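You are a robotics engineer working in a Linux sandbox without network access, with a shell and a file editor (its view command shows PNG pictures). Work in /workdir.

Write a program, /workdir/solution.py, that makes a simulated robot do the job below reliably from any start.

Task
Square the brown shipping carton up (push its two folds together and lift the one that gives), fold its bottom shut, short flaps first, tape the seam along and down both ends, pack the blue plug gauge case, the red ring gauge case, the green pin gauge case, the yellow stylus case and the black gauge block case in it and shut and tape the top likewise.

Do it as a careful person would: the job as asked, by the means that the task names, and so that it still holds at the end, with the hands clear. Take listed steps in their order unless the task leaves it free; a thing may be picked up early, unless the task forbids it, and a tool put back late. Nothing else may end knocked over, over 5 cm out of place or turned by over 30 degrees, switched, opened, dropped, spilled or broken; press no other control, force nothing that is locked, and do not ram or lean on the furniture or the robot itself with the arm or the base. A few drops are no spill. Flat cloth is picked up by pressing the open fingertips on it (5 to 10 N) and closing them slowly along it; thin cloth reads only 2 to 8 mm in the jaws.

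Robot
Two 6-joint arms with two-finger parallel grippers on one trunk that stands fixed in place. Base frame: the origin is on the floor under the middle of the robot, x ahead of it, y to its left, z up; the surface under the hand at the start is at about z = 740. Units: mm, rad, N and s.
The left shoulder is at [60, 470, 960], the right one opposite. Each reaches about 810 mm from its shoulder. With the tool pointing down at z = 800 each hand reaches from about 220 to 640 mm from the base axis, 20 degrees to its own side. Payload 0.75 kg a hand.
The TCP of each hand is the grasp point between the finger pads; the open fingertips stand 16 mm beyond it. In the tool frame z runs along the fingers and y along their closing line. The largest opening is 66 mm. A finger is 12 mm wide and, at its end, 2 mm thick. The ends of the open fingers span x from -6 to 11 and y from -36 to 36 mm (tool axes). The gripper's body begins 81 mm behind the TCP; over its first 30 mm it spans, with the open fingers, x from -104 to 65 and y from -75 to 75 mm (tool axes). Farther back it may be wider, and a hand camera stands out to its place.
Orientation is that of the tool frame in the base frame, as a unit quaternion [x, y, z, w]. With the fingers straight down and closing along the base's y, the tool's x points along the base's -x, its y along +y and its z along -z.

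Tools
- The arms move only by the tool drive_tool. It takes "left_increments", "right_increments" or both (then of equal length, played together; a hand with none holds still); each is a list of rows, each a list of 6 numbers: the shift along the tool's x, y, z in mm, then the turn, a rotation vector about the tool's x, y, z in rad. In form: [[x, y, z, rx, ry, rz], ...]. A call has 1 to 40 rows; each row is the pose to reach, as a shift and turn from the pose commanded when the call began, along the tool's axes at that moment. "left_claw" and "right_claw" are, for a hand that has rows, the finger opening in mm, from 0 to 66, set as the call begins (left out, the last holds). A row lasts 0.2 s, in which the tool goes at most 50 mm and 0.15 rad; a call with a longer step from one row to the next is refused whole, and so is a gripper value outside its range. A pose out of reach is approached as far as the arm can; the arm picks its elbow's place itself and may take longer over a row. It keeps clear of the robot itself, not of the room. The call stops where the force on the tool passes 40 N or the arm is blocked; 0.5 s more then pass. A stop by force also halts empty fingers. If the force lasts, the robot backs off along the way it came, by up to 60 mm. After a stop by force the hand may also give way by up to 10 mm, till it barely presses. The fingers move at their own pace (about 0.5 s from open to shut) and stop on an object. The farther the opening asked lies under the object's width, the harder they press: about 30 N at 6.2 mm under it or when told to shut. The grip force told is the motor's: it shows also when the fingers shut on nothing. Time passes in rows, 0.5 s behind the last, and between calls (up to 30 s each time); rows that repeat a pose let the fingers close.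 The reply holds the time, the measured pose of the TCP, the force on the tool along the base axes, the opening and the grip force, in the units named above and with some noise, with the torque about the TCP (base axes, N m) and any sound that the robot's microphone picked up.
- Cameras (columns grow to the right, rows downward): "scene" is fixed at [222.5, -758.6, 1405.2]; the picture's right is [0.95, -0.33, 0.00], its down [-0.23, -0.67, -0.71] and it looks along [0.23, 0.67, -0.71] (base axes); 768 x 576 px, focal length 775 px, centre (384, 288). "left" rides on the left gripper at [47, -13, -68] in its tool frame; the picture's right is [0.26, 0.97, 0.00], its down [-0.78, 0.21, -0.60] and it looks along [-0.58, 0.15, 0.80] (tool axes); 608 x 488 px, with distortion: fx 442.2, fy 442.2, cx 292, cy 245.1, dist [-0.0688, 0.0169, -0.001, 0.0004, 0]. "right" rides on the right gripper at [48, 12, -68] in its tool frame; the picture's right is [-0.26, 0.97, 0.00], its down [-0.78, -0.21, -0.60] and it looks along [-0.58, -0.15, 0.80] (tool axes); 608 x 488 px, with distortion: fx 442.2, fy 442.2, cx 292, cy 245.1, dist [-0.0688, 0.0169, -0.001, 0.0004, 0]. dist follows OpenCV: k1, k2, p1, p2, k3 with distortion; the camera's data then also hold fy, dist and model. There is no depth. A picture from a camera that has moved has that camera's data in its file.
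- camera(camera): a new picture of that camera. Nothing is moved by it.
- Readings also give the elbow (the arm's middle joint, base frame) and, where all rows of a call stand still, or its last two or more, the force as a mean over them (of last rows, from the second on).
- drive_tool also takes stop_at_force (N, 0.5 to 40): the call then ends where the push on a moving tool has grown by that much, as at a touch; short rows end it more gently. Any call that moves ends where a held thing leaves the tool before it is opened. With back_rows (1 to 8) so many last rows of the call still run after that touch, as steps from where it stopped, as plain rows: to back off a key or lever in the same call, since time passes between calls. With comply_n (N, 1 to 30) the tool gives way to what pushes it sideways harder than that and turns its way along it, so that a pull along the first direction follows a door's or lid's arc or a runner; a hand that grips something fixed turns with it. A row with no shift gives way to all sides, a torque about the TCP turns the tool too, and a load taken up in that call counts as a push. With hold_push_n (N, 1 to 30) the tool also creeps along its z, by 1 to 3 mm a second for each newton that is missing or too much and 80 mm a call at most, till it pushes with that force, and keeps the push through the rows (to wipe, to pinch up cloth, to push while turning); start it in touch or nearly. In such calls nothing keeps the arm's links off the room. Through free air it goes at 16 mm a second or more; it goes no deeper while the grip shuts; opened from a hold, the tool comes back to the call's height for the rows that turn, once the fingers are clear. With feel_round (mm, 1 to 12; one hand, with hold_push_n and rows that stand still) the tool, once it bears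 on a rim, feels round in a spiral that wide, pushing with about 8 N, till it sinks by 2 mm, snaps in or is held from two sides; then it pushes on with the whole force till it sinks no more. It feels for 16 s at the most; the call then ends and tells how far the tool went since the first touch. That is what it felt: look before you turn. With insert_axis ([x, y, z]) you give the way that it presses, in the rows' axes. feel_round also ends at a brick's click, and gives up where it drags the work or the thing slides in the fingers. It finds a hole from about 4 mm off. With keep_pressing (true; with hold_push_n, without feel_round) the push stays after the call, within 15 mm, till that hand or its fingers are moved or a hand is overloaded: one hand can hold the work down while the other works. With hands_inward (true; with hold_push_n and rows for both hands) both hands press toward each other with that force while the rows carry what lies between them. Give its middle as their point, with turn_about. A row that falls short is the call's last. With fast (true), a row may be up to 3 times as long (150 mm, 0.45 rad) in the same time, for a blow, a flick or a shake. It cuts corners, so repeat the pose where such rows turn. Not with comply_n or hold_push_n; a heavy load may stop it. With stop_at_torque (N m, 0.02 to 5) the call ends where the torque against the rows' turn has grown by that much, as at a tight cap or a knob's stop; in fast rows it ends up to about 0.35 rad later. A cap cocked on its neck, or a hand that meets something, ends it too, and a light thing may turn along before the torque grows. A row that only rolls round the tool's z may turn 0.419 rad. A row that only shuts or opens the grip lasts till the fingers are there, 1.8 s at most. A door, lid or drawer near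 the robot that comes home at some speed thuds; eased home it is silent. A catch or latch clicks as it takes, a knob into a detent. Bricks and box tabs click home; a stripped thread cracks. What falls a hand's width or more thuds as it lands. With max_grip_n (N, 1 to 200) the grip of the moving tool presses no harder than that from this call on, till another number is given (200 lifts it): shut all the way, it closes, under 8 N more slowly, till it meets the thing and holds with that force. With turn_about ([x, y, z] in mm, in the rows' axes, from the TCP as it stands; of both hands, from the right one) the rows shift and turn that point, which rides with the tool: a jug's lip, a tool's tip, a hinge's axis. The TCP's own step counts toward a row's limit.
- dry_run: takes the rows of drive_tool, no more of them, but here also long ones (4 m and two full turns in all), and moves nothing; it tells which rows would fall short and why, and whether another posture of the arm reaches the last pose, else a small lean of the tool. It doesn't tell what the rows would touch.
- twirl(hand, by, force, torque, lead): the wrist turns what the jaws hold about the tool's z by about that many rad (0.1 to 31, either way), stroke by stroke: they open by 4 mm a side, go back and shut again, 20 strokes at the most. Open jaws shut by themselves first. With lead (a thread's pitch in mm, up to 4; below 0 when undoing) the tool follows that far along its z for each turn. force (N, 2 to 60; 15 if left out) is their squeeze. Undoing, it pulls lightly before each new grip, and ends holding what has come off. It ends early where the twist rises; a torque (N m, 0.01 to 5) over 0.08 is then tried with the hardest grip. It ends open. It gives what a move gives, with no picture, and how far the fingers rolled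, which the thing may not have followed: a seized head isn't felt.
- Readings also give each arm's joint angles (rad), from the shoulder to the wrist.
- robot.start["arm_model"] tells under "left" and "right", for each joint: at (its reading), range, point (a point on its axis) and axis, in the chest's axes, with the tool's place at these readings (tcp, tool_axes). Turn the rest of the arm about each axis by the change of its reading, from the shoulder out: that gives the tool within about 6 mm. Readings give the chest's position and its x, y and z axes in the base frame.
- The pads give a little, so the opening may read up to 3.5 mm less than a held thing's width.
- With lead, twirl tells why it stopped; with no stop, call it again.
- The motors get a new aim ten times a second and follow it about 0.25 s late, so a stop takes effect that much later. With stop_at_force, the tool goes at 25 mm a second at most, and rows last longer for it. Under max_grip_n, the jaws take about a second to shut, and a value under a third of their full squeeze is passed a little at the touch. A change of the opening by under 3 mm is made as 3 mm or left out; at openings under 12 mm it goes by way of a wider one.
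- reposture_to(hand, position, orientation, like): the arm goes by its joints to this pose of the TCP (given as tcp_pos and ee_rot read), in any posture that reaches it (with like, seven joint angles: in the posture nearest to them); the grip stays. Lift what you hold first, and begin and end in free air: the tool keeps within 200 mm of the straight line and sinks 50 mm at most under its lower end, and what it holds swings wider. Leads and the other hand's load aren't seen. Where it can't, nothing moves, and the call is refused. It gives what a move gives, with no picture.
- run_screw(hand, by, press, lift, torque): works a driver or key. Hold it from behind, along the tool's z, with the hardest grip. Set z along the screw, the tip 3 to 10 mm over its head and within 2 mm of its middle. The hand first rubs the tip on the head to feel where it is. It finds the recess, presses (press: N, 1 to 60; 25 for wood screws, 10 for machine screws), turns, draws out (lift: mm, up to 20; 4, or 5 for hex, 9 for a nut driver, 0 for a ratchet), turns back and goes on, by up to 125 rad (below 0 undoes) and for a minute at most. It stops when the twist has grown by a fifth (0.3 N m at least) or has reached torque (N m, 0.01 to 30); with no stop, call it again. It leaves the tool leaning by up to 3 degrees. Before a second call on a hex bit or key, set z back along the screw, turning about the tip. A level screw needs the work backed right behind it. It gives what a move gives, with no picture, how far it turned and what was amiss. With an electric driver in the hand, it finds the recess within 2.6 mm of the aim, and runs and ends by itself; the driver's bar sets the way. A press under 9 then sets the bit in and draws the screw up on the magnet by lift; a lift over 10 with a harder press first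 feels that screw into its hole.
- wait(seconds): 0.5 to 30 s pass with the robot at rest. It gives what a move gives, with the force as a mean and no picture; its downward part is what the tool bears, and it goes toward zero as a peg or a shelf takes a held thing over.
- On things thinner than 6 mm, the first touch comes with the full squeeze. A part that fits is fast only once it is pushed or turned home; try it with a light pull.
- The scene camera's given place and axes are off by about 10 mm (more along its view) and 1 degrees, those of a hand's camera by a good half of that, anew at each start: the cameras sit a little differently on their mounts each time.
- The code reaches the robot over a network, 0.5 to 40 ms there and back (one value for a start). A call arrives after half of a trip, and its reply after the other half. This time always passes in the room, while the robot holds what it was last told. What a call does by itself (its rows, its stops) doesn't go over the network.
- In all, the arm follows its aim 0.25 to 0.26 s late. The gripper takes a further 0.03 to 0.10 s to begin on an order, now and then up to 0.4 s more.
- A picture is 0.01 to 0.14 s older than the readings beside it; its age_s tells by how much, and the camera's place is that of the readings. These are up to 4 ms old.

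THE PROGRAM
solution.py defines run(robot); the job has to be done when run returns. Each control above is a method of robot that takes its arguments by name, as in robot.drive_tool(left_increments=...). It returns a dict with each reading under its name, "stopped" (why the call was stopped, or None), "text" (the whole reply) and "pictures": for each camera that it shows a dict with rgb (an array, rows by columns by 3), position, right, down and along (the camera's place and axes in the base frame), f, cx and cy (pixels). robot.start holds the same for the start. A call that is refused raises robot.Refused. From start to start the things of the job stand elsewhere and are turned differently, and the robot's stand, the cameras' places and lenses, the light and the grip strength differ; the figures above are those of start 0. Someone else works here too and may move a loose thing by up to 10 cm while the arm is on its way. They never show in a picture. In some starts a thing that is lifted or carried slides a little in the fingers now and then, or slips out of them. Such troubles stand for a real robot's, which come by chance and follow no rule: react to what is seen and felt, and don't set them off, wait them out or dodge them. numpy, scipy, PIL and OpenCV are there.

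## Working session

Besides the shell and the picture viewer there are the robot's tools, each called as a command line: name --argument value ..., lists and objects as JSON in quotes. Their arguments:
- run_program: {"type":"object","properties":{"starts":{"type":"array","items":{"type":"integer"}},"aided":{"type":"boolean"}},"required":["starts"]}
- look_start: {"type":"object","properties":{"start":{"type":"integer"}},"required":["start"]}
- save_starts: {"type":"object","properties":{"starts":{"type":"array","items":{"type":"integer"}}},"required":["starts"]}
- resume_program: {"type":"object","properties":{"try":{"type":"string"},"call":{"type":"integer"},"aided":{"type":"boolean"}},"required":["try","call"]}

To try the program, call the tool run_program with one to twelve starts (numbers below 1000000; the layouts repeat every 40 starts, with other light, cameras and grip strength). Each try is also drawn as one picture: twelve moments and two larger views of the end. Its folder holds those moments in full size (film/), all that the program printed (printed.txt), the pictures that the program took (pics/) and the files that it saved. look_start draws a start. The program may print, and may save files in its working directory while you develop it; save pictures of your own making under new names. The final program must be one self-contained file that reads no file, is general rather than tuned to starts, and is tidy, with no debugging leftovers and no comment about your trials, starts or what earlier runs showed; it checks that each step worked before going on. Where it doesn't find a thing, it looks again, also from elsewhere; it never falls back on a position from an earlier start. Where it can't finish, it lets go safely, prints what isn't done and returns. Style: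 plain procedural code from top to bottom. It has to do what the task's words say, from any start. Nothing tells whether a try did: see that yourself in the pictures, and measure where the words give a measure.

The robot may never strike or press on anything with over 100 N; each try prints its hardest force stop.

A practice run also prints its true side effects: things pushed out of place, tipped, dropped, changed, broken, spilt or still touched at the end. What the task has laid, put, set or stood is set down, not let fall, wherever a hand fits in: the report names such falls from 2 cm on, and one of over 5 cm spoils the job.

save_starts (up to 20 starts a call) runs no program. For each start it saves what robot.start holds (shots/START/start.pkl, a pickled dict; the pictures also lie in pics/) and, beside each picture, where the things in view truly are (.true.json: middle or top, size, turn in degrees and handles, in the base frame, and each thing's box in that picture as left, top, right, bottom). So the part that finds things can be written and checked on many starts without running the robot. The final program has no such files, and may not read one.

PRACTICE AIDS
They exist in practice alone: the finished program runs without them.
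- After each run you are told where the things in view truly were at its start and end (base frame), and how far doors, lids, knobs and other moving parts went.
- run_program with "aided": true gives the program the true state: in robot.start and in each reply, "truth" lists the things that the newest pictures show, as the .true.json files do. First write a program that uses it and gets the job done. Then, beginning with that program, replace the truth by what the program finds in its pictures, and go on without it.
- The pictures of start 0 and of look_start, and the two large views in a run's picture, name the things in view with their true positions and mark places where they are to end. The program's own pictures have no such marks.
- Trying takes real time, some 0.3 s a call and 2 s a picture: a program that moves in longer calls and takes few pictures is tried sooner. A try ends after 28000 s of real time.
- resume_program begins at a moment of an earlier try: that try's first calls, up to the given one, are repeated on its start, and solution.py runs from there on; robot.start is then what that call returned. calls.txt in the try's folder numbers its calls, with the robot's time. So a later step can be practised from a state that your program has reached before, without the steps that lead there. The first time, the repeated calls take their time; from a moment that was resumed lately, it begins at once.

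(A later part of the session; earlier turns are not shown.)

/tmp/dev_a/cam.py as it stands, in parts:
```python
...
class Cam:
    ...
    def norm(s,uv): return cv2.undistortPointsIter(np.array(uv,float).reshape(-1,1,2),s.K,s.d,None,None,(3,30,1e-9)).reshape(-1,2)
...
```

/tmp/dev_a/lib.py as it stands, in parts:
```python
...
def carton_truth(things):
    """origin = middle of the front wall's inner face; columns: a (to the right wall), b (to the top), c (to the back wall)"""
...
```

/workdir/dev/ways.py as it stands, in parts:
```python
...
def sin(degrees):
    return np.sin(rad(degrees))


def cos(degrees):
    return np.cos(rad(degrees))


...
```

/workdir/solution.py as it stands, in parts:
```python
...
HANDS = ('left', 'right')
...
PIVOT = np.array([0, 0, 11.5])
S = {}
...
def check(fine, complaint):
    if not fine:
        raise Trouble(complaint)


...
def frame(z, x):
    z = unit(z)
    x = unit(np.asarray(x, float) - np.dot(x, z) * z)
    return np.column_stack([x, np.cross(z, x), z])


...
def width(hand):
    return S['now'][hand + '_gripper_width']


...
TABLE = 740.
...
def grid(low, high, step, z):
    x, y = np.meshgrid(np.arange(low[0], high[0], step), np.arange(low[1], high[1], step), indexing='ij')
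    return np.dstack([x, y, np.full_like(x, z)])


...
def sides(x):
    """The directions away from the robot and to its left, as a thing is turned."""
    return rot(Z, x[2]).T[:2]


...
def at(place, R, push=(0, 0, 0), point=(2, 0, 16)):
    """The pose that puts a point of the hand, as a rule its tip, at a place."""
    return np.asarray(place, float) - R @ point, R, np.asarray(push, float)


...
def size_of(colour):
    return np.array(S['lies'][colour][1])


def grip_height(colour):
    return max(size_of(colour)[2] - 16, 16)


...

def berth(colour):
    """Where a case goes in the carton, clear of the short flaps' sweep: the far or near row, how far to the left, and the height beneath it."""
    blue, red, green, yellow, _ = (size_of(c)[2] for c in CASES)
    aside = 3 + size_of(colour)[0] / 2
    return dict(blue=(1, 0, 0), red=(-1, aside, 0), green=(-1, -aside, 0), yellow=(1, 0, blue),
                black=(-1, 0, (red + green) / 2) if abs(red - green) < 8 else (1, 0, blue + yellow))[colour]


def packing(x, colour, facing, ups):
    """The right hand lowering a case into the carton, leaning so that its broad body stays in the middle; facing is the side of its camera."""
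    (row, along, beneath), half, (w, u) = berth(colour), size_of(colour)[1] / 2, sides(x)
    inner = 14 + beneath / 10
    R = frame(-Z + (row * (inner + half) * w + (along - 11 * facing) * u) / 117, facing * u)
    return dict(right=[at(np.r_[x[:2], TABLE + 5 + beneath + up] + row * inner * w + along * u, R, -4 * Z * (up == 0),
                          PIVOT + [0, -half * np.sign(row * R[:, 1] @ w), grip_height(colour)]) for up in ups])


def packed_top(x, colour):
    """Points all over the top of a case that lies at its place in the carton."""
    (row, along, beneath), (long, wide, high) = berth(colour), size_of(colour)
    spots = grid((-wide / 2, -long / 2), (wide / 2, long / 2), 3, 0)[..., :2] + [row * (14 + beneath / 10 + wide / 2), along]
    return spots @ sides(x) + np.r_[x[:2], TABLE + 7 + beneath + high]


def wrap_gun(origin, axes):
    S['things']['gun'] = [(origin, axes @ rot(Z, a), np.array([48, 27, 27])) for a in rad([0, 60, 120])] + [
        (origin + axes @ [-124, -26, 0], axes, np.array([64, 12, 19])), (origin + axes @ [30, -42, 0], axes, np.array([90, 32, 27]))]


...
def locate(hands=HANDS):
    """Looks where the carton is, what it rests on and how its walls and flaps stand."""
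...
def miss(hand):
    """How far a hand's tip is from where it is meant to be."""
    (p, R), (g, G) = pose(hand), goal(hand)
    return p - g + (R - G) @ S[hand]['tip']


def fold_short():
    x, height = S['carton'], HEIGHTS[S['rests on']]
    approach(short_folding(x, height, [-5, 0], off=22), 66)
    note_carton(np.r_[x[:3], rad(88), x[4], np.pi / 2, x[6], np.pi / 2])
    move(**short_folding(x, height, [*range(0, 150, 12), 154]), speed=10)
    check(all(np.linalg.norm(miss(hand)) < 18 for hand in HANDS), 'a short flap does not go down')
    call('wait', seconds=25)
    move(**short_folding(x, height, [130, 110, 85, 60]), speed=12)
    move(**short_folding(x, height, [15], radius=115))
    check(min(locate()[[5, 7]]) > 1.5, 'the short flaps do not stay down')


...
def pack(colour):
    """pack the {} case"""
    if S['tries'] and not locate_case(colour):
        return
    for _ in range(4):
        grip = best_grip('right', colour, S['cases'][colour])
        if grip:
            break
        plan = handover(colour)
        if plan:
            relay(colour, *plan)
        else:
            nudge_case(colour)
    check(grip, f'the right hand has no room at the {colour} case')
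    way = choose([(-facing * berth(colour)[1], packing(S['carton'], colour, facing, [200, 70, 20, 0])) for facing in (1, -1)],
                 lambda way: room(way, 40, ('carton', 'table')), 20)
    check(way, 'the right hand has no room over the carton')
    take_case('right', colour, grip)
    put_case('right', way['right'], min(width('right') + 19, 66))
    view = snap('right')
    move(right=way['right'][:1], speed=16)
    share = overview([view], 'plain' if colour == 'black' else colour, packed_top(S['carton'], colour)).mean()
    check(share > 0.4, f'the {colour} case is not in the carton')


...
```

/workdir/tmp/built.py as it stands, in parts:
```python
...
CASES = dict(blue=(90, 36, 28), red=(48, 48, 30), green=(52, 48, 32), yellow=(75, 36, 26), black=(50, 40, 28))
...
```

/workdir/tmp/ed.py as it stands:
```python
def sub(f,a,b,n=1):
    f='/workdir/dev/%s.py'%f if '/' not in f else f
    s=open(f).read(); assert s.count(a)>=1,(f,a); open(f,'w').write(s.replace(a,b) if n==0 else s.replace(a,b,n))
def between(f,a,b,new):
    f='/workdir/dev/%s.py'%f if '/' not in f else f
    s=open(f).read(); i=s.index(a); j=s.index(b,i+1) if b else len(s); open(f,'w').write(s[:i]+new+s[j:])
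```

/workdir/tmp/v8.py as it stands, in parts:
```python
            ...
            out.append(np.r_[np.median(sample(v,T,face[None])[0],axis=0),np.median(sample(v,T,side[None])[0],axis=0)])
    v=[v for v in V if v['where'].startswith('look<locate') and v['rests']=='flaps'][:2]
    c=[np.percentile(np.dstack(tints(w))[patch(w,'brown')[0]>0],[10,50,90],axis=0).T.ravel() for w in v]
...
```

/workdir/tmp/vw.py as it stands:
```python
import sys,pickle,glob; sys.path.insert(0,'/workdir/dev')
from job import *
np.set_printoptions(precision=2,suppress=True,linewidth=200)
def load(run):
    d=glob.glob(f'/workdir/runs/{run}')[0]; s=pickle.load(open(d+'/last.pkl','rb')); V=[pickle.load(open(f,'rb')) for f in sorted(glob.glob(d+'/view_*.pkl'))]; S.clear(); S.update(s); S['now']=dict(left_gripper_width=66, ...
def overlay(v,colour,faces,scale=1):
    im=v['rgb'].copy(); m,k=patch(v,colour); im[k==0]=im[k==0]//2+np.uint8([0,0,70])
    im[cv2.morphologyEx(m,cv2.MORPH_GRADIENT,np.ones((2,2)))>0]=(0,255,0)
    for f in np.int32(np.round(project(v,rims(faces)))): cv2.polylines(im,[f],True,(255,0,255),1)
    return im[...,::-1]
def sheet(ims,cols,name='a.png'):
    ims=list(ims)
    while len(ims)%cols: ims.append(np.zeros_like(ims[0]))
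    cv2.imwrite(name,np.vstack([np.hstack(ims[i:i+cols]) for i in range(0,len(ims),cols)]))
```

View /workdir/runs/075_start1000/film.png

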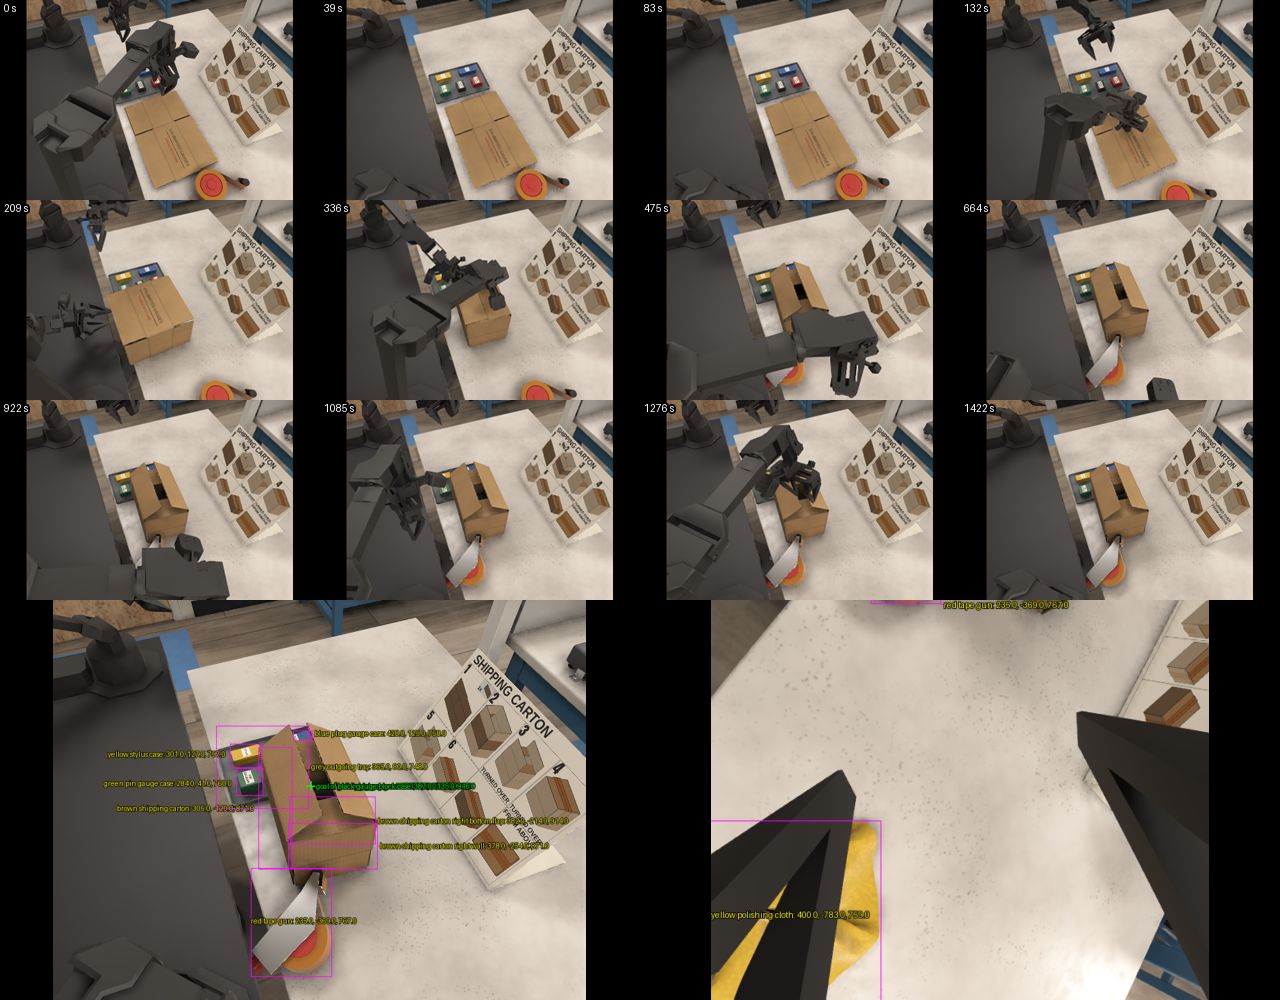

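View /workdir/runs/075_start1465/film.png

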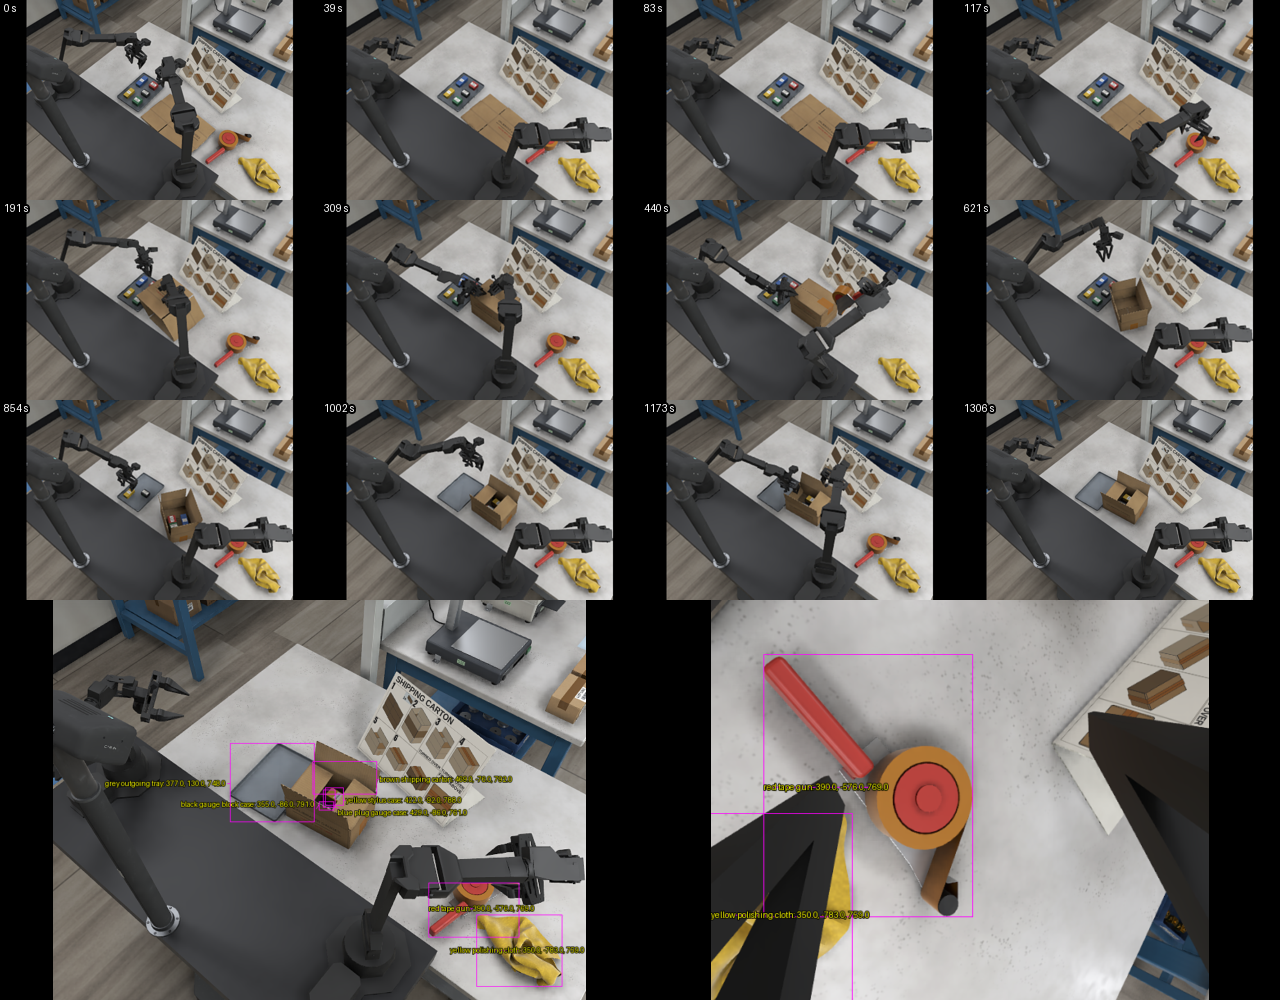

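```bash
cd /workdir; ls runs/075_start1000 runs/075_start1000/pics | head -30; sed -n 125,175p runs/075_start1000/calls.txt | cut -c1-160
```

```text
runs/075_start1000:
calls.txt
film
film.png
pics
printed.txt
solution.py

runs/075_start1000/pics:
000_left.json
000_left.png
000_right.json
000_right.png
000_scene.json
000_scene.png
008_left.json
008_left.png
010_left.json
010_left.png
013_left.json
013_left.png
015_left.json
015_left.png
018_left.json
018_left.png
021_left.json
021_left.png
023_left.json
023_left.png
025_left.json
125 315.2 s drive_tool
126 335.7 s wait
127 337.8 s drive_tool
128 338.9 s drive_tool
129 341.7 s drive_tool
130 344.3 s drive_tool
131 344.3 s camera
132 344.3 s camera
133 348.3 s drive_tool
134 348.3 s camera
135 352.4 s drive_tool
136 352.4 s camera
137 354.4 s drive_tool
138 355.1 s drive_tool
139 356.8 s drive_tool
140 365.4 s drive_tool
141 366.1 s drive_tool
142 371.2 s drive_tool
143 374.6 s drive_tool
144 378.1 s drive_tool
145 378.1 s camera
146 382.8 s drive_tool
147 382.8 s camera
148 388.9 s drive_tool
149 389.7 s reposture_to
150 390.4 s reposture_to
151 391.5 s drive_tool
152 395.6 s drive_tool
153 396.4 s reposture_to
154 397.5 s drive_tool
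155 400.4 s drive_tool
156 401.1 s reposture_to
157 402.4 s drive_tool
158 404.1 s drive_tool
159 404.9 s reposture_to
160 406.0 s drive_tool
161 408.3 s drive_tool
162 411.8 s drive_tool
163 420.4 s drive_tool
164 421.4 s drive_tool
165 424.6 s drive_tool
166 426.7 s drive_tool
167 426.7 s camera
168 426.8 s camera
169 429.1 s drive_tool
170 429.1 s camera
171 431.3 s drive_tool
172 431.3 s camera
173 434.4 s drive_tool
174 434.4 s camera
175 436.5 s drive_tool
```

```bash
cd /workdir; ls runs/075_start1465/film; sed -n 355,440p runs/075_start1465/calls.txt | awk '{printf "%s:%s:%s ",$1,$2,substr($4,1,3)}'; echo; ls runs/075_start1465/pics | grep png | tail -60 | tr '\n' ' '
```

```text
00_0s.png
01_39s.png
02_83s.png
03_117s.png
04_191s.png
05_309s.png
06_440s.png
07_621s.png
08_854s.png
09_1002s.png
10_1173s.png
11_1306s.png
355:889.1:dri 356:889.1:cam 357:891.5:dri 358:893.1:dri 359:894.9:dri 360:901.8:dri 361:905.1:dri 362:906.9:dri 363:908.4:dri 364:910.3:dri 365:910.3:cam 366:912.6:dri 367:916.2:dri 368:916.2:cam 369:918.4:dri 370:920.1:dri 371:921.8:dri 372:929.3:dri 373:932.6:dri 374:934.3:dri 375:935.8:dri 376:937.7:dri 377:937.8:cam 378:940.1:dri 379:943.9:dri 380:946.1:dri 381:946.1:cam 382:946.1:cam 383:950.5:dri 384:952.2:dri 385:953.9:dri 386:958.0:dri 387:959.5:dri 388:960.8:dri 389:962.0:dri 390:964.8:dri 391:964.8:cam 392:964.8:cam 393:968.5:dri 394:972.5:dri 395:973.2:dri 396:977.4:dri 397:978.1:rep 398:979.2:dri 399:983.4:dri 400:984.1:rep 401:985.2:dri 402:989.3:dri 403:990.0:rep 404:991.1:dri 405:995.3:dri 406:996.0:rep 407:997.1:dri 408:999.0:dri 409:1001.8:dri 410:1005.9:dri 411:1009.1:dri 412:1011.5:dri 413:1011.5:cam 414:1011.5:cam 415:1013.5:dri 416:1014.5:dri 417:1014.5:cam 418:1014.5:cam 419:1017.7:dri 420:1019.6:dri 421:1020.4:dri 422:1024.3:dri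 423:1025.1:rep 424:1026.2:dri 425:1030.3:dri 426:1031.1:rep 427:1032.2:dri 428:1036.0:dri 429:1036.7:rep 430:1037.8:dri 431:1042.0:dri 432:1042.7:rep 433:1043.8:dri 434:1046.1:dri 435:1049.1:dri 436:1053.2:dri 437:1056.4:dri 438:1058.8:dri 439:1058.8:cam 440:1058.8:cam 
221_right.png 223_left.png 225_right.png 238_left.png 239_right.png 252_left.png 253_right.png 256_left.png 257_right.png 267_left.png 268_right.png 286_left.png 287_right.png 305_left.png 306_right.png 315_left.png 316_right.png 319_left.png 332_right.png 343_right.png 347_left.png 359_right.png 371_right.png 375_right.png 385_right.png 390_left.png 402_right.png 412_right.png 415_right.png 424_right.png 428_left.png 429_right.png 439_left.png 440_right.png 462_left.png 463_right.png 466_left.png 467_right.png 489_left.png 490_right.png 493_left.png 494_right.png 515_left.png 516_right.png 519_left.png 520_right.png 542_left.png 543_right.png 546_left.png 547_right.png 569_left.png 570_right.png 573_left.png 574_right.png 596_left.png 597_right.png 600_left.png 601_right.png 623_left.png 624_right.png 
```

```bash
cd /workdir/runs/075_start1465/pics; python3 - <<'E'
import cv2,numpy as np
n=['428_left','429_right','439_left','440_right','462_left','463_right']
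I=[cv2.resize(cv2.imread(x+'.png'),None,fx=.75,fy=.75) for x in n]
cv2.imwrite('/workdir/tmp/a.png',np.vstack([np.hstack(I[0::2]),np.hstack(I[1::2])]))
E
```

```text
(no output)
```

View /workdir/tmp/a.png

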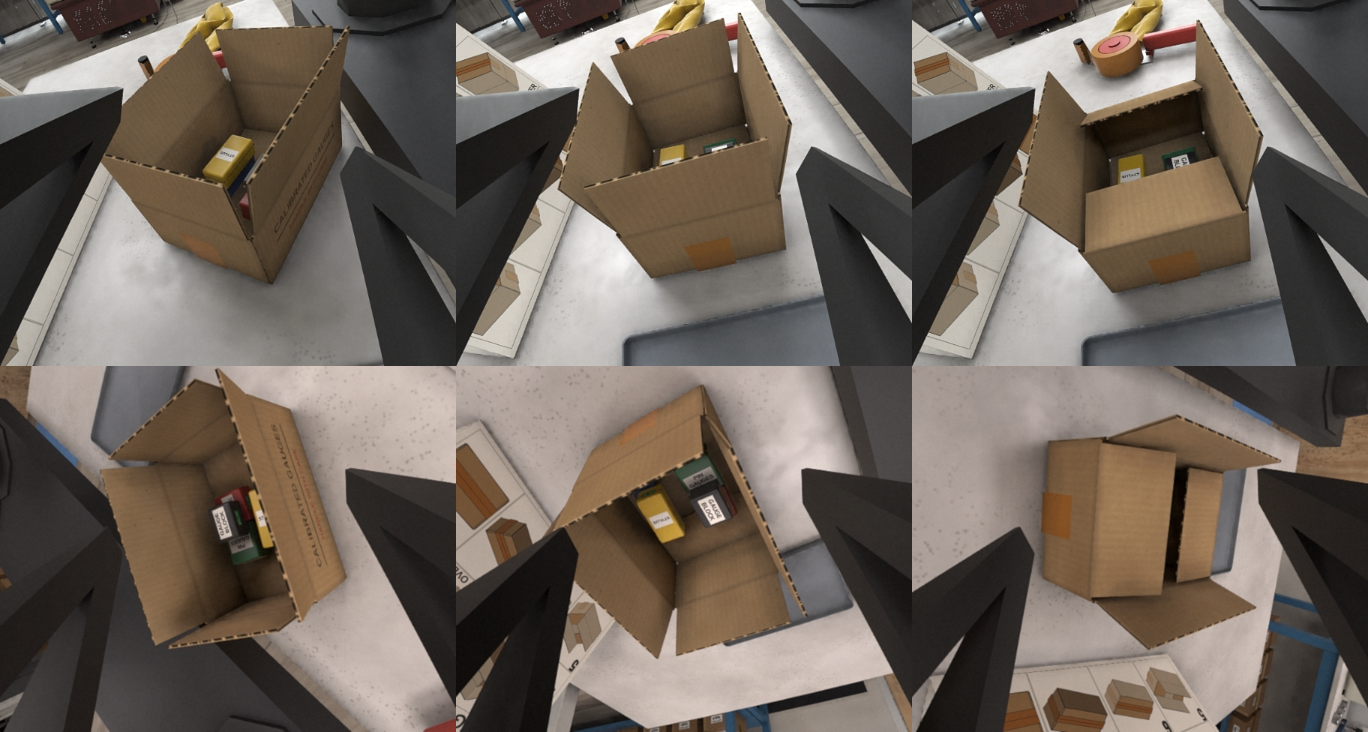

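```bash
cd /workdir; for d in runs/074_start*; do echo "-- $d"; awk '/^=== .*(make_room|pack|fold)/{s=$0} /locate bottom|packed|aside/{print}' $d/trace.txt | cut -c1-120 | sed -n '2,11p' | grep -v packed | cut -c1-125; done | head -60
```

```text
-- runs/074_start856
#54 draw_gun<gun_aside r[443 -621 761] e[0 0 -3] F[6 -2 -4] w22   | M[471 -234 746] y-18 t-0,-0 
   . 222 locate bottom [383 -164] [-1 90 3 -2 0 4] q0.75 | LW=89 RBF=95 M[383 -164 793] y-0 t-0,-90
   . 232 locate bottom [384 -161] [4 89 -13 1 -15 3] q0.85 | BTF=-14 FTF=-14 LW=89 RBF=94 M[381 -159 793] y3 t-0,-90
   . 232 aside [0 -60]
   . 242 locate bottom [381 -220] [5 91 -14 4 -15 -1] q0.83 | BTF=-14 FTF=-14 LW=89 RBF=94 M[379 -222 793] y4 t0,-90
-- runs/074_start859
#54 draw_gun<gun_aside r[463 -548 761] e[-2 2 -3] F[6 0 -6] w22   | M[436 -221 746] y15 t-0,-0 
   . 236 locate bottom [337 -163] [0 89 3 -3 0 1] q0.83 | LW=89 RBF=94 M[340 -163 793] y-1 t-0,-90
   . 246 locate bottom [336 -162] [5 89 -14 0 -17 3] q0.92 | BTF=-13 FTF=-15 LW=89 RBF=94 M[337 -159 792] y3 t-0,-90
   . 246 aside [0 -30]
   . 256 locate bottom [336 -190] [4 91 -14 3 -13 -2] q0.90 | BTF=-13 FTF=-15 LW=89 RBF=93 M[336 -191 792] y4 t-0,-90
-- runs/074_start863
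#54 draw_gun<gun_aside r[417 -578 762] e[-1 1 -2] F[-5 2 0] w22   | M[443 -275 746] y-3 t-0,-0 
   . 207 locate bottom [383 -165] [0 89 1 -4 1 3] q0.77 | LW=88 RBF=94 M[380 -166 793] y-1 t-0,-90
   . 217 locate bottom [385 -162] [6 87 -14 -2 -15 4] q0.81 | BTF=-13 FTF=-14 LW=88 RBF=94 M[379 -161 792] y3 t-0,-90
   . 217 aside [0 0]
   . 297 locate bottom [384 -160] [3 89 -13 -17 -13 3] q0.79 | BTF=-13 FTF=-14 LBF=90 LW=88 RBF=90 M[379 -161 793] y3 t-
-- runs/074_start864
#55 draw_gun<gun_aside r[330 -481 763] e[-1 2 -1] F[-3 2 2] w22   | M[394 -159 746] y-7 t-0,0 
   . 226 locate bottom [382 -181] [0 90 2 -2 0 2] q0.77 | LW=89 RBF=93 M[381 -180 793] y-1 t-0,-90
   . 236 locate bottom [383 -177] [5 89 -14 0 -15 4] q0.86 | BTF=-12 FTF=-15 LW=89 RBF=93 M[378 -176 792] y2 t-0,-90
   . 236 aside [0 0]
   . 372 locate bottom [380 -177] [3 89 -12 2 -15 1] q0.93 | BTF=-12 FTF=-15 LBF=90 LW=89 M[378 -176 793] y2 t0,-90
-- runs/074_start866
#54 draw_gun<gun_aside r[359 -616 762] e[0 0 -1] F[-5 4 0] w22   | M[359 -243 746] y14 t-0,0 
   . 215 locate bottom [398 -225] [-2 90 2 1 1 0] q0.73 | LW=88 RBF=95 M[403 -225 793] y-1 t-0,-90
   . 225 locate bottom [396 -219] [5 90 -11 -1 -15 4] q0.88 | BBF=90 BTF=-12 FTF=-15 LW=88 M[397 -219 792] y3 t0,-90
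   . 225 aside [0 0]
   . 331 locate bottom [393 -219] [3 91 -10 2 -15 0] q0.93 | BTF=-12 FTF=-15 LBF=90 LW=88 M[397 -219 793] y3 t0,-90
-- runs/074_start868
#54 draw_gun<gun_aside r[431 -535 761] e[-2 2 -3] F[-6 2 2] w22   | M[460 -180 746] y0 t-0,-0 
   . 226 locate bottom [381 -163] [0 89 2 -3 -1 1] q0.81 | LW=88 RBF=94 M[379 -161 793] y-0 t-0,-90
   . 236 locate bottom [381 -161] [4 89 -11 0 -14 4] q0.89 | BTF=-12 FTF=-14 LW=88 RBF=94 M[377 -156 793] y3 t-0,-90
   . 236 aside [0 -30]
   . 246 locate bottom [380 -188] [3 91 -13 1 -12 0] q0.79 | BTF=-12 FTF=-14 LW=88 RBF=94 M[375 -187 793] y4 t-0,-90
-- runs/074_start871
#54 draw_gun<gun_aside r[382 -537 763] e[-1 2 -1] F[-6 4 1] w22   | M[420 -171 746] y-2 t-0,0 
   . 229 locate bottom [365 -177] [-1 88 3 -4 0 3] q0.72 | LW=88 RBF=95 M[364 -178 793] y-0 t-0,-90
   . 229 locate bottom [365 -177] [-1 88 3 -4 0 3] q0.72 | LW=88 RBF=95 M[364 -178 793] y-0 t-0,-90
   . 229 locate bottom [365 -177] [-1 88 3 -4 0 3] q0.72 | LW=88 RBF=95 M[364 -178 793] y-0 t-0,-90
   . 229 locate bottom [365 -177] [-1 88 3 -4 0 3] q0.72 | LW=88 RBF=95 M[364 -178 793] y-0 t-0,-90
   . 229 locate bottom [365 -177] [-1 88 3 -4 0 3] q0.72 | LW=88 RBF=95 M[364 -178 793] y-0 t-0,-90
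   . 239 locate bottom [366 -176] [5 90 -15 1 -17 4] q0.86 | BTF=-13 FTF=-15 LW=88 RBF=95 M[362 -174 793] y3 t-0,-90
   . 239 aside [0 -30]
   . 249 locate bottom [368 -203] [4 92 -13 2 -14 0] q0.80 | BTF=-13 FTF=-15 LW=88 RBF=95 M[364 -205 792] y4 t-0,-90
-- runs/074_start872
#54 draw_gun<gun_aside r[331 -621 762] e[-2 0 -2] F[-4 2 -2] w22   | M[342 -245 746] y3 t-0,0 
   . 250 locate bottom [380 -221] [-1 89 2 0 0 -4] q0.67 | LW=88 RBF=94 M[388 -230 793] y-2 t-0,-90
   . 250 locate bottom [380 -221] [-1 89 2 0 0 -4] q0.67 | LW=88 RBF=94 M[388 -230 793] y-2 t-0,-90
   . 250 locate bottom [380 -221] [-1 89 2 4 0 -4] q0.69 | LW=88 RBF=94 M[388 -230 793] y-2 t-0,-90
   . 250 locate bottom [380 -221] [-1 89 2 4 0 -4] q0.69 | LW=88 RBF=94 M[388 -230 793] y-2 t-0,-90
   . 250 locate bottom [380 -221] [-1 89 2 4 0 -4] q0.69 | LW=88 RBF=94 M[388 -230 793] y-2 t-0,-90
   . 250 locate bottom [380 -221] [-1 89 2 4 0 -4] q0.69 | LW=88 RBF=94 M[388 -230 793] y-2 t-0,-90
   . 250 locate bottom [380 -221] [-1 89 2 4 -1 -4] q0.69 | LW=88 RBF=94 M[388 -230 793] y-2 t-0,-90
   . 254 locate bottom [381 -221] [-2 89 2 5 0 -4] q0.67 | LBF=93 LW=88 M[388 -230 793] y-2 t0,-90
   . 264 locate bottom [384 -222] [4 90 -12 1 -14 5] q0.88 | BBF=90 BTF=-11 FTF=-14 LW=88 M[386 -225 792] y1 t0,-90
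```

```bash
cd /workdir; sed -n 1,60p dev/hx.py | cut -c1-240; cat z.sh t.sh
```

```text
"""development harness: logs, truth comparison, checkpoints"""
import sys,pickle,time,traceback,inspect
sys.path.insert(0,'/workdir/dev')
import mo,see,ways,job
from job import *
from lib import carton_truth
np.set_printoptions(precision=1,suppress=True,linewidth=250)
T={}; N=[0]; OUT=[None]; VIEWS=[]
def log(*a): print(*a,file=OUT[0],flush=True)
def ints(v): return '['+' '.join('%d'%round(float(a)) for a in v)+']'
def take(o):
    for t in o.get('truth',[]): T[t['name'].replace('brown shipping ','')]=dict(t,n=N[0])
def true_carton():
    C,R,th=carton_truth(S['now']['truth']); return C+80*(R[:,0]*np.cos(th)+R[:,2]*np.sin(th)),R,th
def angles():
    out=[]
    for k,t in sorted(T.items()):
        if t['n']==N[0] and 'now' in t and abs(t['now'])>3 and 'back wall' not in k and not('right wall' in k and T.get('carton left wall',{}).get('n')==N[0]): out.append(''.join(w[0] for w in k.split()[1:]).upper()+f"={t['now']:.0f}")
    try:
        M,R,th=true_carton(); u=-R[:,0]; out.append(f"M{ints(M)} y{np.degrees(np.arctan2(-u[0],u[1])):.0f} t{np.degrees(np.arcsin(u[2])):.0f},{np.degrees(np.arctan2(-R[2,1],R[2,2])):.0f}")
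    except Exception: pass
    return ' '.join(out)
def truly(name):
    t=[t for k,t in T.items() if k.startswith(name) and ('gun' if 'tape' in name else 'case') in k]
    return f"{ints(t[0]['centre'])} y{t[0].get('yaw',0):.0f}"+('' if t[0]['n']==N[0] else ' old') if t else '?'
def where():
    return '<'.join([f.function for f in inspect.stack(0) if f.filename.endswith('job.py') and f.function not in('attempt','run','<lambda>','<listcomp>')][:2])
def state(hs):
    s=''
    for h in hs:
        (p,R),(g,G)=pose(h),goal(h); t=S[h]['tip']
        s+=f" {h[0]}{ints(p+R@t)} e{ints(p+R@t-g-G@t)} F{ints(S['now'][h+'_ft_force'])} w{width(h):.0f}"
    return s
class Proxy:
    def __init__(s,r): s.r=r; s.start=r.start; s.Refused=r.Refused
    def __getattr__(s,name):
        def f(**k):
            o=getattr(s.r,name)(**k); N[0]+=1; take(o); S['now'].update(o)
            fs=[f.function for f in inspect.stack(0)]
            if name=='drive_tool' and ('travel' not in fs or o['stopped']) or name=='wait':
                log(f"#{N[0]} {where()}"+state([h for h in HANDS if h+'_increments' in k or name=='wait']),str(o['stopped'] or '')[:70],str(o.get('heard','')),'|',angles(),EXTRA[0]())
            for key in o:
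                if 'out of reach' in key: log('  >>',N[0],key,o[key])
            return o
        return f
EXTRA=[lambda:'']
def plain(): return {k:dict(v,undo=None) if k in HANDS else v for k,v in S.items() if k not in('robot','now')}
_snap=see.snap
def snap(hand):
    v=_snap(hand); pickle.dump(dict(v,n=N[0],where=where(),truth=S['now'].get('truth'),width=width(hand),rests=S.get('rests on'),carton=S.get('carton')),open(f'view_{N[0]:04d}.pkl','wb')); return v
job.snap=snap
_attempt=job.attempt
def attempt(step,*a):
    pickle.dump(plain(),open(f'at_{N[0]}_{INDEX[0]}.pkl','wb')); log(f'=== step {INDEX[0]} {step.__name__} call {N[0]} t={S["now"]["time_s"]:.0f} real {time.time()-T0:.0f}')
    def inner(*a):
        try: return step(*a)
        except Exception as e:
            log('  !!',where(),repr(e)[:200],[f'{f.name}:{f.lineno}' for f in traceback.extract_tb(e.__traceback__)[1:]]); raise
    inner.__name__=step.__name__; inner.__doc__=step.__doc__
    try: return _attempt(inner,*a)
#!/bin/bash
# z.sh last [run call]  : writes the development solution.py
echo "import sys; sys.path.insert(0,'/workdir/dev')
from hx import *
def run(robot): go(robot,$1${2:+,('$2',$3)})" > /workdir/solution.py
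#!/bin/bash
# t.sh run-prefix [grep pattern] [width]
for d in /workdir/runs/$1*; do echo "--- $(basename $d)"; grep -E "${2:-.}" $d/trace.txt | cut -c1-${3:-210}; done
```

```bash
cd /workdir/tmp; cat > pk.py <<'E'
from vw import *
from lib import carton_truth
for d in sorted(glob.glob('/workdir/runs/0[67][0-9]_*')):
    rows={}; car=None
    for f in sorted(glob.glob(d+'/view_*.pkl')):
        v=pickle.load(open(f,'rb'))
        if not v.get('truth') or v.get('rests')!='bottom': continue
        try:
            C,R,th=carton_truth(v['truth']); car=(C+80*(R[:,0]*np.cos(th)+R[:,2]*np.sin(th)),-R[:,0])
        except Exception: pass
        if car is None: continue
        M,u=car; w=np.cross(u,Z)
        if v['where'].startswith('pack') or v['where'].startswith('look<locate'):
          for t in v['truth']:
            if t['name'].endswith('case'):
                c=np.array(t['centre'])-M; k=t['name'].split()[0]
                if abs(c@u)<115 and abs(c@w)<80 and (k not in rows): rows[k]=(round(c@u),round(c@w),round(t['centre'][2]-740))
    if rows: print(d[14:],' '.join(f"{k[:3]}{rows[k]}" for k in CASES if k in rows).replace(', ',' '))
E
python3 pk.py 2>&1 | tail -40
```

```text
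067_start451 blu(-3 34 21) red(21 -31 21) gre(-27 -30 22) yel(1 35 48) bla(2 -28 51)
068_start118 blu(-1 27 22) red(26 -36 21)
068_start202 blu(2 34 22) red(27 -31 21) gre(-25 -32 22) yel(2 30 48) bla(-2 -34 51)
068_start247 blu(0 32 21)
068_start333 blu(0 30 22) red(21 -34 21) gre(-31 -31 34) yel(3 31 48) bla(-3 -33 51)
068_start385 blu(-2 27 21) red(24 -35 21) gre(-30 -35 23)
068_start483 blu(2 30 22) red(26 -35 21) gre(-27 -33 22) yel(0 33 48) bla(1 -32 51)
070_start118 blu(0 32 22) red(27 -36 22) gre(-28 -35 22) yel(4 31 48)
070_start247 blu(0 31 21) red(28 -34 22) gre(-29 -35 22) yel(2 32 48) bla(4 -33 51)
070_start400 blu(-1 32 22) red(25 -31 21) gre(-28 -31 22) yel(1 34 48) bla(1 -31 51)
070_start54 blu(-2 29 22) red(26 -36 21) gre(-27 -35 22) yel(2 32 48)
070_start60 blu(-13 25 20) red(25 -35 21) gre(-27 -35 22) yel(5 32 46) bla(4 -35 51)
074_start856 blu(1 31 22) red(27 -35 21) gre(-25 -34 22) yel(6 31 48) bla(5 -35 51)
074_start859 blu(5 30 22) red(29 -32 22) gre(-24 -35 22) yel(7 34 48) bla(5 -32 51)
074_start863 blu(-2 33 21) red(18 -32 21) gre(-30 -30 22) yel(-3 37 48) bla(-4 -31 51)
074_start864 blu(-3 30 22) red(24 -34 21) gre(-32 -31 23) yel(-1 34 48) bla(-1 -33 51)
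074_start866 blu(-3 33 21) red(23 -33 21) gre(-33 -30 23) yel(-1 32 48) bla(-1 -30 51)
074_start868 blu(0 30 21) red(27 -34 21) gre(-27 -34 22) yel(-1 30 48) bla(3 -33 51)
074_start871 blu(3 33 21) red(27 -32 21) gre(-27 -31 22) yel(1 7 24) bla(1 -36 51)
074_start872 blu(-5 33 21) red(20 -35 21) gre(-33 -31 23) yel(-2 32 48) bla(3 -32 51)
```

```bash
cd /workdir/runs/075_start1465/pics; python3 - <<'E'
import cv2,numpy as np
n=['390_left','402_right','412_right','415_right','424_right','343_right']
I=[cv2.resize(cv2.imread(x+'.png'),None,fx=.85,fy=.85) for x in n]
cv2.imwrite('/workdir/tmp/a.png',np.vstack([np.hstack(I[:3]),np.hstack(I[3:])]))
E
```

```text
(no output)
```

View /workdir/tmp/a.png

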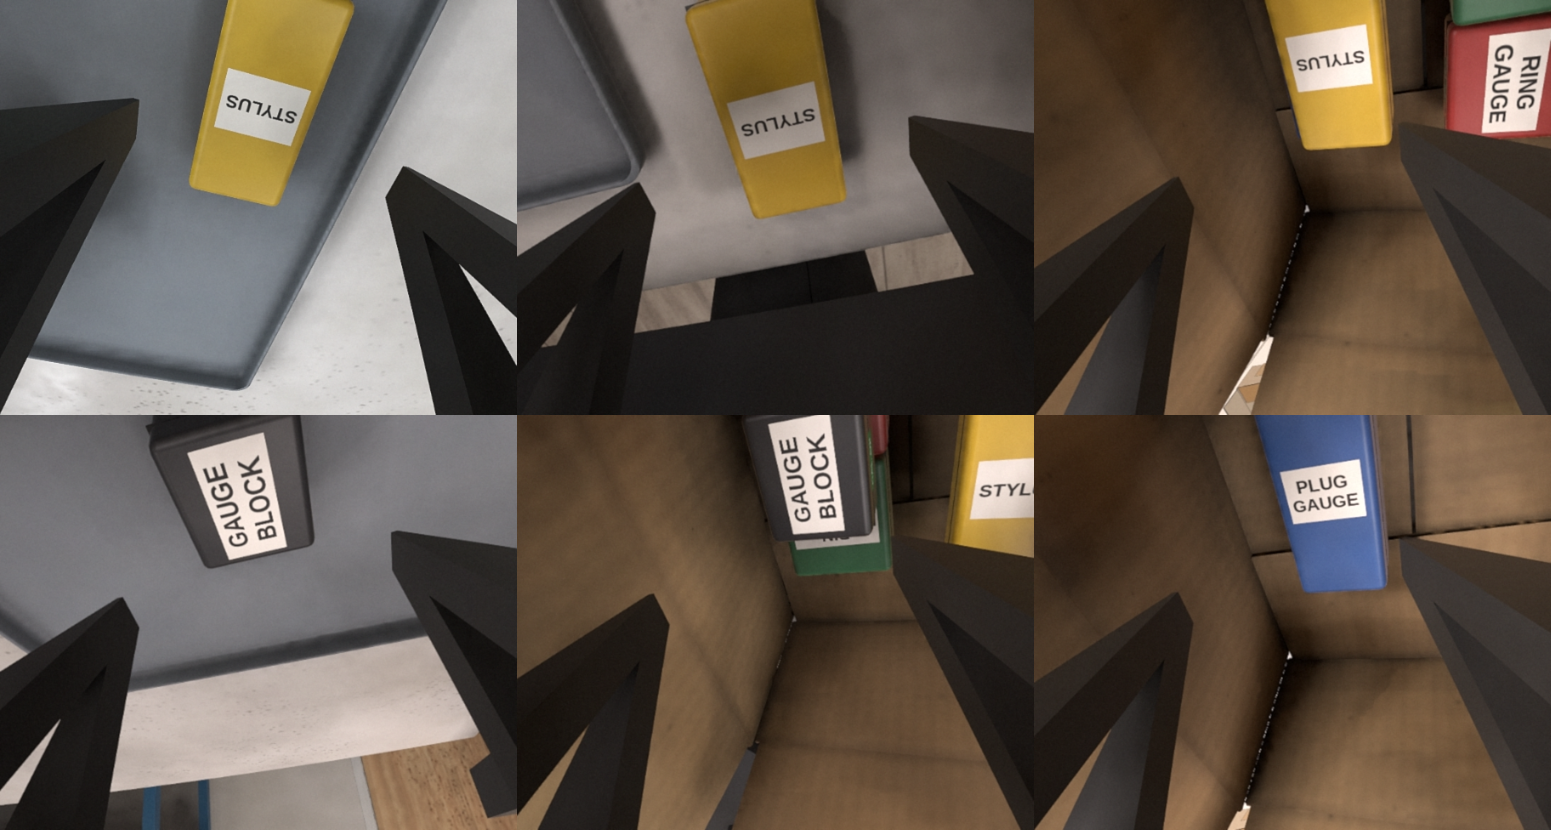

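```bash
cd /workdir/runs/075_start1000/pics; ls | grep png | sed -n 38,70p | tr '\n' ' '; python3 - <<'E'
import cv2,numpy as np,glob
n=[f for f in sorted(glob.glob('*_right.png')) if 165<int(f[:3])][1:7]; print(n)
I=[cv2.resize(cv2.imread(x),None,fx=.7,fy=.7) for x in n]
cv2.imwrite('/workdir/tmp/a.png',np.vstack([np.hstack(I[:3]),np.hstack(I[3:])]))
E
```

```text
140_right.png 144_left.png 145_right.png 148_left.png 149_right.png 161_left.png 162_right.png 164_right.png 166_right.png 177_left.png 179_left.png 201_left.png 202_right.png 204_right.png 206_right.png 208_right.png 210_right.png 212_right.png 215_right.png 217_right.png 219_right.png 221_right.png 223_right.png 225_right.png 228_right.png 230_right.png 232_right.png 234_right.png 236_right.png 239_right.png 241_right.png 243_right.png 245_right.png ['202_right.png', '204_right.png', '206_right.png', '208_right.png', '210_right.png', '212_right.png']
```

View /workdir/tmp/a.png

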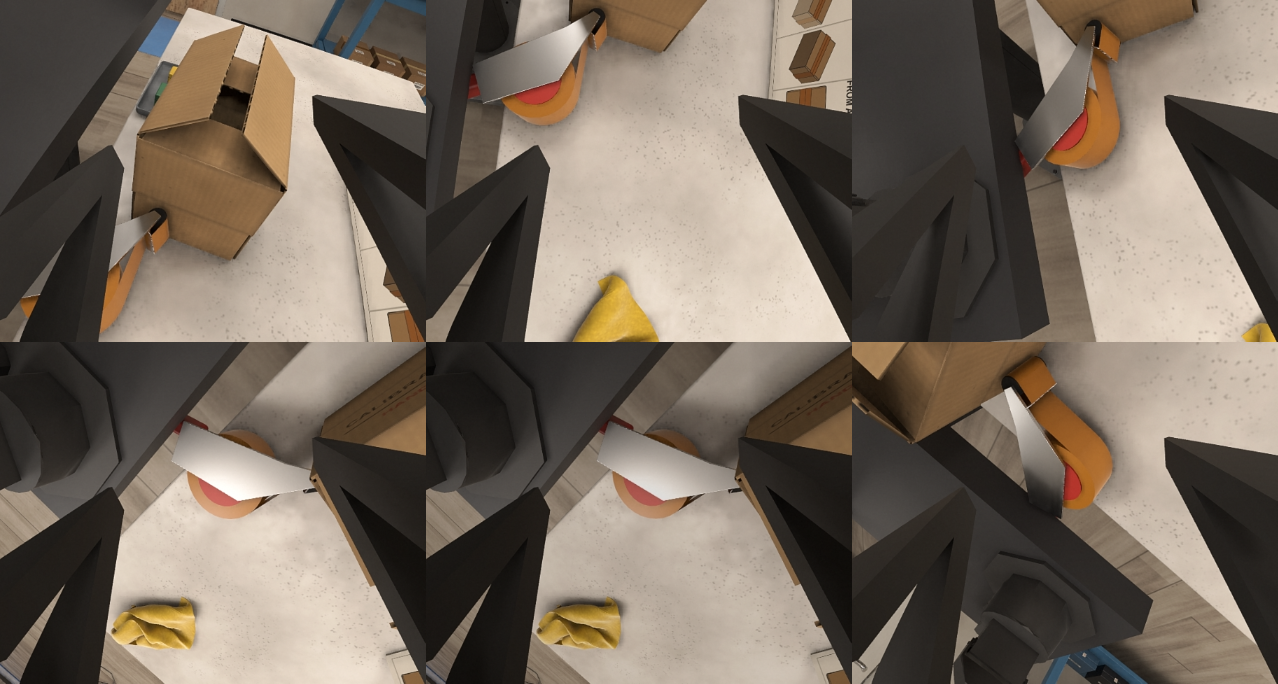

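```bash
cd /workdir; cp solution.py old/solution_075.py; cp -r dev old/dev_075; cd tmp; python3 - <<'E'
from ed import *
between('ways',"def berth(colour):","def wrap_gun",'''def berth(colour):
    """Where a case goes in the carton, clear of the short flaps' sweep: how far beyond the middle, how far to the left, and how high."""
    blue, red, green, yellow, _ = (size_of(c) for c in CASES)
    between = (max(red[1], green[1]) - blue[1]) / 2 + 1
    return dict(blue=(72 - blue[1] / 2, 0, 0), red=(red[1] / 2 - 74, 7 + red[0] / 2, 0), green=(green[1] / 2 - 74, -green[0] / 2, 0),
                yellow=(between, 0, 0), black=(between, 0, yellow[2]))[colour]


def packing(x, colour, facing, ups):
    """The right hand lowering a case into the carton, leaning so that its broad body stays in the middle; facing is the side of its camera."""
    (across, along, beneath), (w, u) = berth(colour), sides(x)
    R = frame(-Z + (across * w + (along - 11 * facing) * u) / 112, facing * u)
    half = np.sign(across) * size_of(colour)[1] / 2
    return dict(right=[at(np.r_[x[:2], TABLE + 5 + beneath + up] + (across - half) * w + along * u, R, -4 * Z * (up == 0),
                          PIVOT + [0, -half * np.sign(R[:, 1] @ w), grip_height(colour)]) for up in ups])


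def packed_top(x, colour):
    """Points all over the top of a case that lies at its place in the carton."""
    (across, along, beneath), (long, wide, high) = berth(colour), size_of(colour)
    spots = grid((-wide / 2, -long / 2), (wide / 2, long / 2), 3, 0)[..., :2] + [across, along]
    return spots @ sides(x) + np.r_[x[:2], TABLE + 7 + beneath + high]


''')
sub('job',"min(width('right') + 19, 66))","min(width('right') + (12 if colour == 'yellow' else 19), 66))")
sub('job',"np.linalg.norm(miss(hand)) < 18 for hand in HANDS), 'a short flap","np.linalg.norm(miss(hand)) < 18 + 4 * S['tries'] for hand in HANDS), 'a short flap")
sub('job',"check(min(locate()[[5, 7]]) > 1.5, ","check(min(locate()[[5, 7]]) > 1.5 - 0.03 * S['tries'], ")
E
(python3 mock.py $(seq 0 19) > mock.log &) ; (python3 mock.py $(seq 20 39) > mock2.log &); ls *.py | tr '\n' ' '; grep -l find_fallen_gun *.py
```

```text
a.py b.py b1.py ba.py bs.py built.py c1.py c2.py c3.py c4.py c5.py c6.py cal.py col.py cone.py crop.py d1.py d2.py design.py det.py det2.py e1.py e2.py e3.py e4.py e5.py e6.py e7.py e8.py e80.py e81.py e9.py ed.py err.py f7.py f70.py f868.py f868b.py fit.py fit2.py fit3.py g1.py g2.py g3.py g4.py g5.py g6.py g70.py gf.py grip.py h70.py j2.py jl.py l3.py lat.py lay.py lay2.py lf.py m1.py maps.py maps2.py mock.py mont.py mos.py mv.py orth.py p1.py p2.py p3.py p4.py p5.py p6.py p7.py p8.py pk.py rel.py sfm.py stiff.py stiff2.py stiff3.py style.py style2.py tile.py tr.py v1.py v10.py v11.py v12.py v13.py v2.py v3.py v4.py v5.py v6.py v7.py v8.py v9.py vw.py world.py e3.py
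e4.py
e5.py
e6.py
e7.py
v11.py
v9.py
```

```bash
cd /workdir/tmp; cat v11.py | cut -c1-260; ls -d ../runs/07[0-3]* | tr '\n' ' '; cat ../runs/075_start1000/pics/204_right.json; cat ../runs/075_start1000/pics/000_right.json
```

```text
from vw import *
import time
for r in ('070_start57','070_start400','070_start247','070_start60','070_start118','071_start524','071_start507'):
    V=load(r); W=[v for v in V if 'survey' in v['where']]; t=[t for v in W for t in v['truth'] if 'gun' in t['name']][0]; c=np.array(t['centre'])
    S['carton']=[v for v in V if v['carton'] is not None][0]['carton']; S['rests on']='side'
    W=sorted([aim(v) for v in W],key=lambda v:np.linalg.norm(project(v,c)-[300,200]))[:4]
    o,A,q=find_fallen_gun(W,c[:2]); print(r,round(q,2),o is not None and ((o+A@[-35,-9,0]-t['centre']).round(),(o+A@[-124,-26,0]-t['handles'][0]).round(),round(np.degrees(np.arccos(A[2,2])))))
    c=S['cases']['red']; W=sorted([aim(v) for v in V if 'survey' in v['where']],key=lambda v:np.linalg.norm(project(v,np.r_[S['tray'][:2],750])-[300,200]))[:4]
    print('   tray',find_fallen_gun(W,S['tray'][:2])[2])
../runs/070_start118 ../runs/070_start247 ../runs/070_start307 ../runs/070_start400 ../runs/070_start54 ../runs/070_start57 ../runs/070_start60 ../runs/070_start61 ../runs/071_start507 ../runs/071_start524 ../runs/071_start531 ../runs/071_start556 ../runs/072_start608 ../runs/072_start630 ../runs/072_start645 ../runs/072_start679 ../runs/073_start801 ../runs/073_start806 ../runs/073_start810 ../runs/073_start812 {"position": [315.8, -506.8, 1216.7], "right": [0.9746, 0.0625, 0.2151], "down": [0.0705, -0.9971, -0.0298], "along": [0.2125, 0.0442, -0.9762], "f": 442.2, "cx": 292.0, "cy": 245.1, "fy": 442.2, "dist": [-0.0688, 0.0169, -0.001, 0.0004, 0], "model": "radial", "age_s":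 0.024}{"position": [327.9, -173.2, 1092.9], "right": [0.2563, 0.9665, -0.0117], "down": [0.781, -0.1998, 0.5917], "along": [0.5696, -0.1608, -0.8061], "f": 442.2, "cx": 292.0, "cy": 245.1, "fy": 442.2, "dist": [-0.0688, 0.0169, -0.001, 0.0004, 0], "model": "radial", "age_s": 0.03}
```

save_starts --starts '[1000]'

```text
shots/1000: start.pkl, pics/000_scene.true.json, pics/000_right.true.json, pics/000_left.true.json
```

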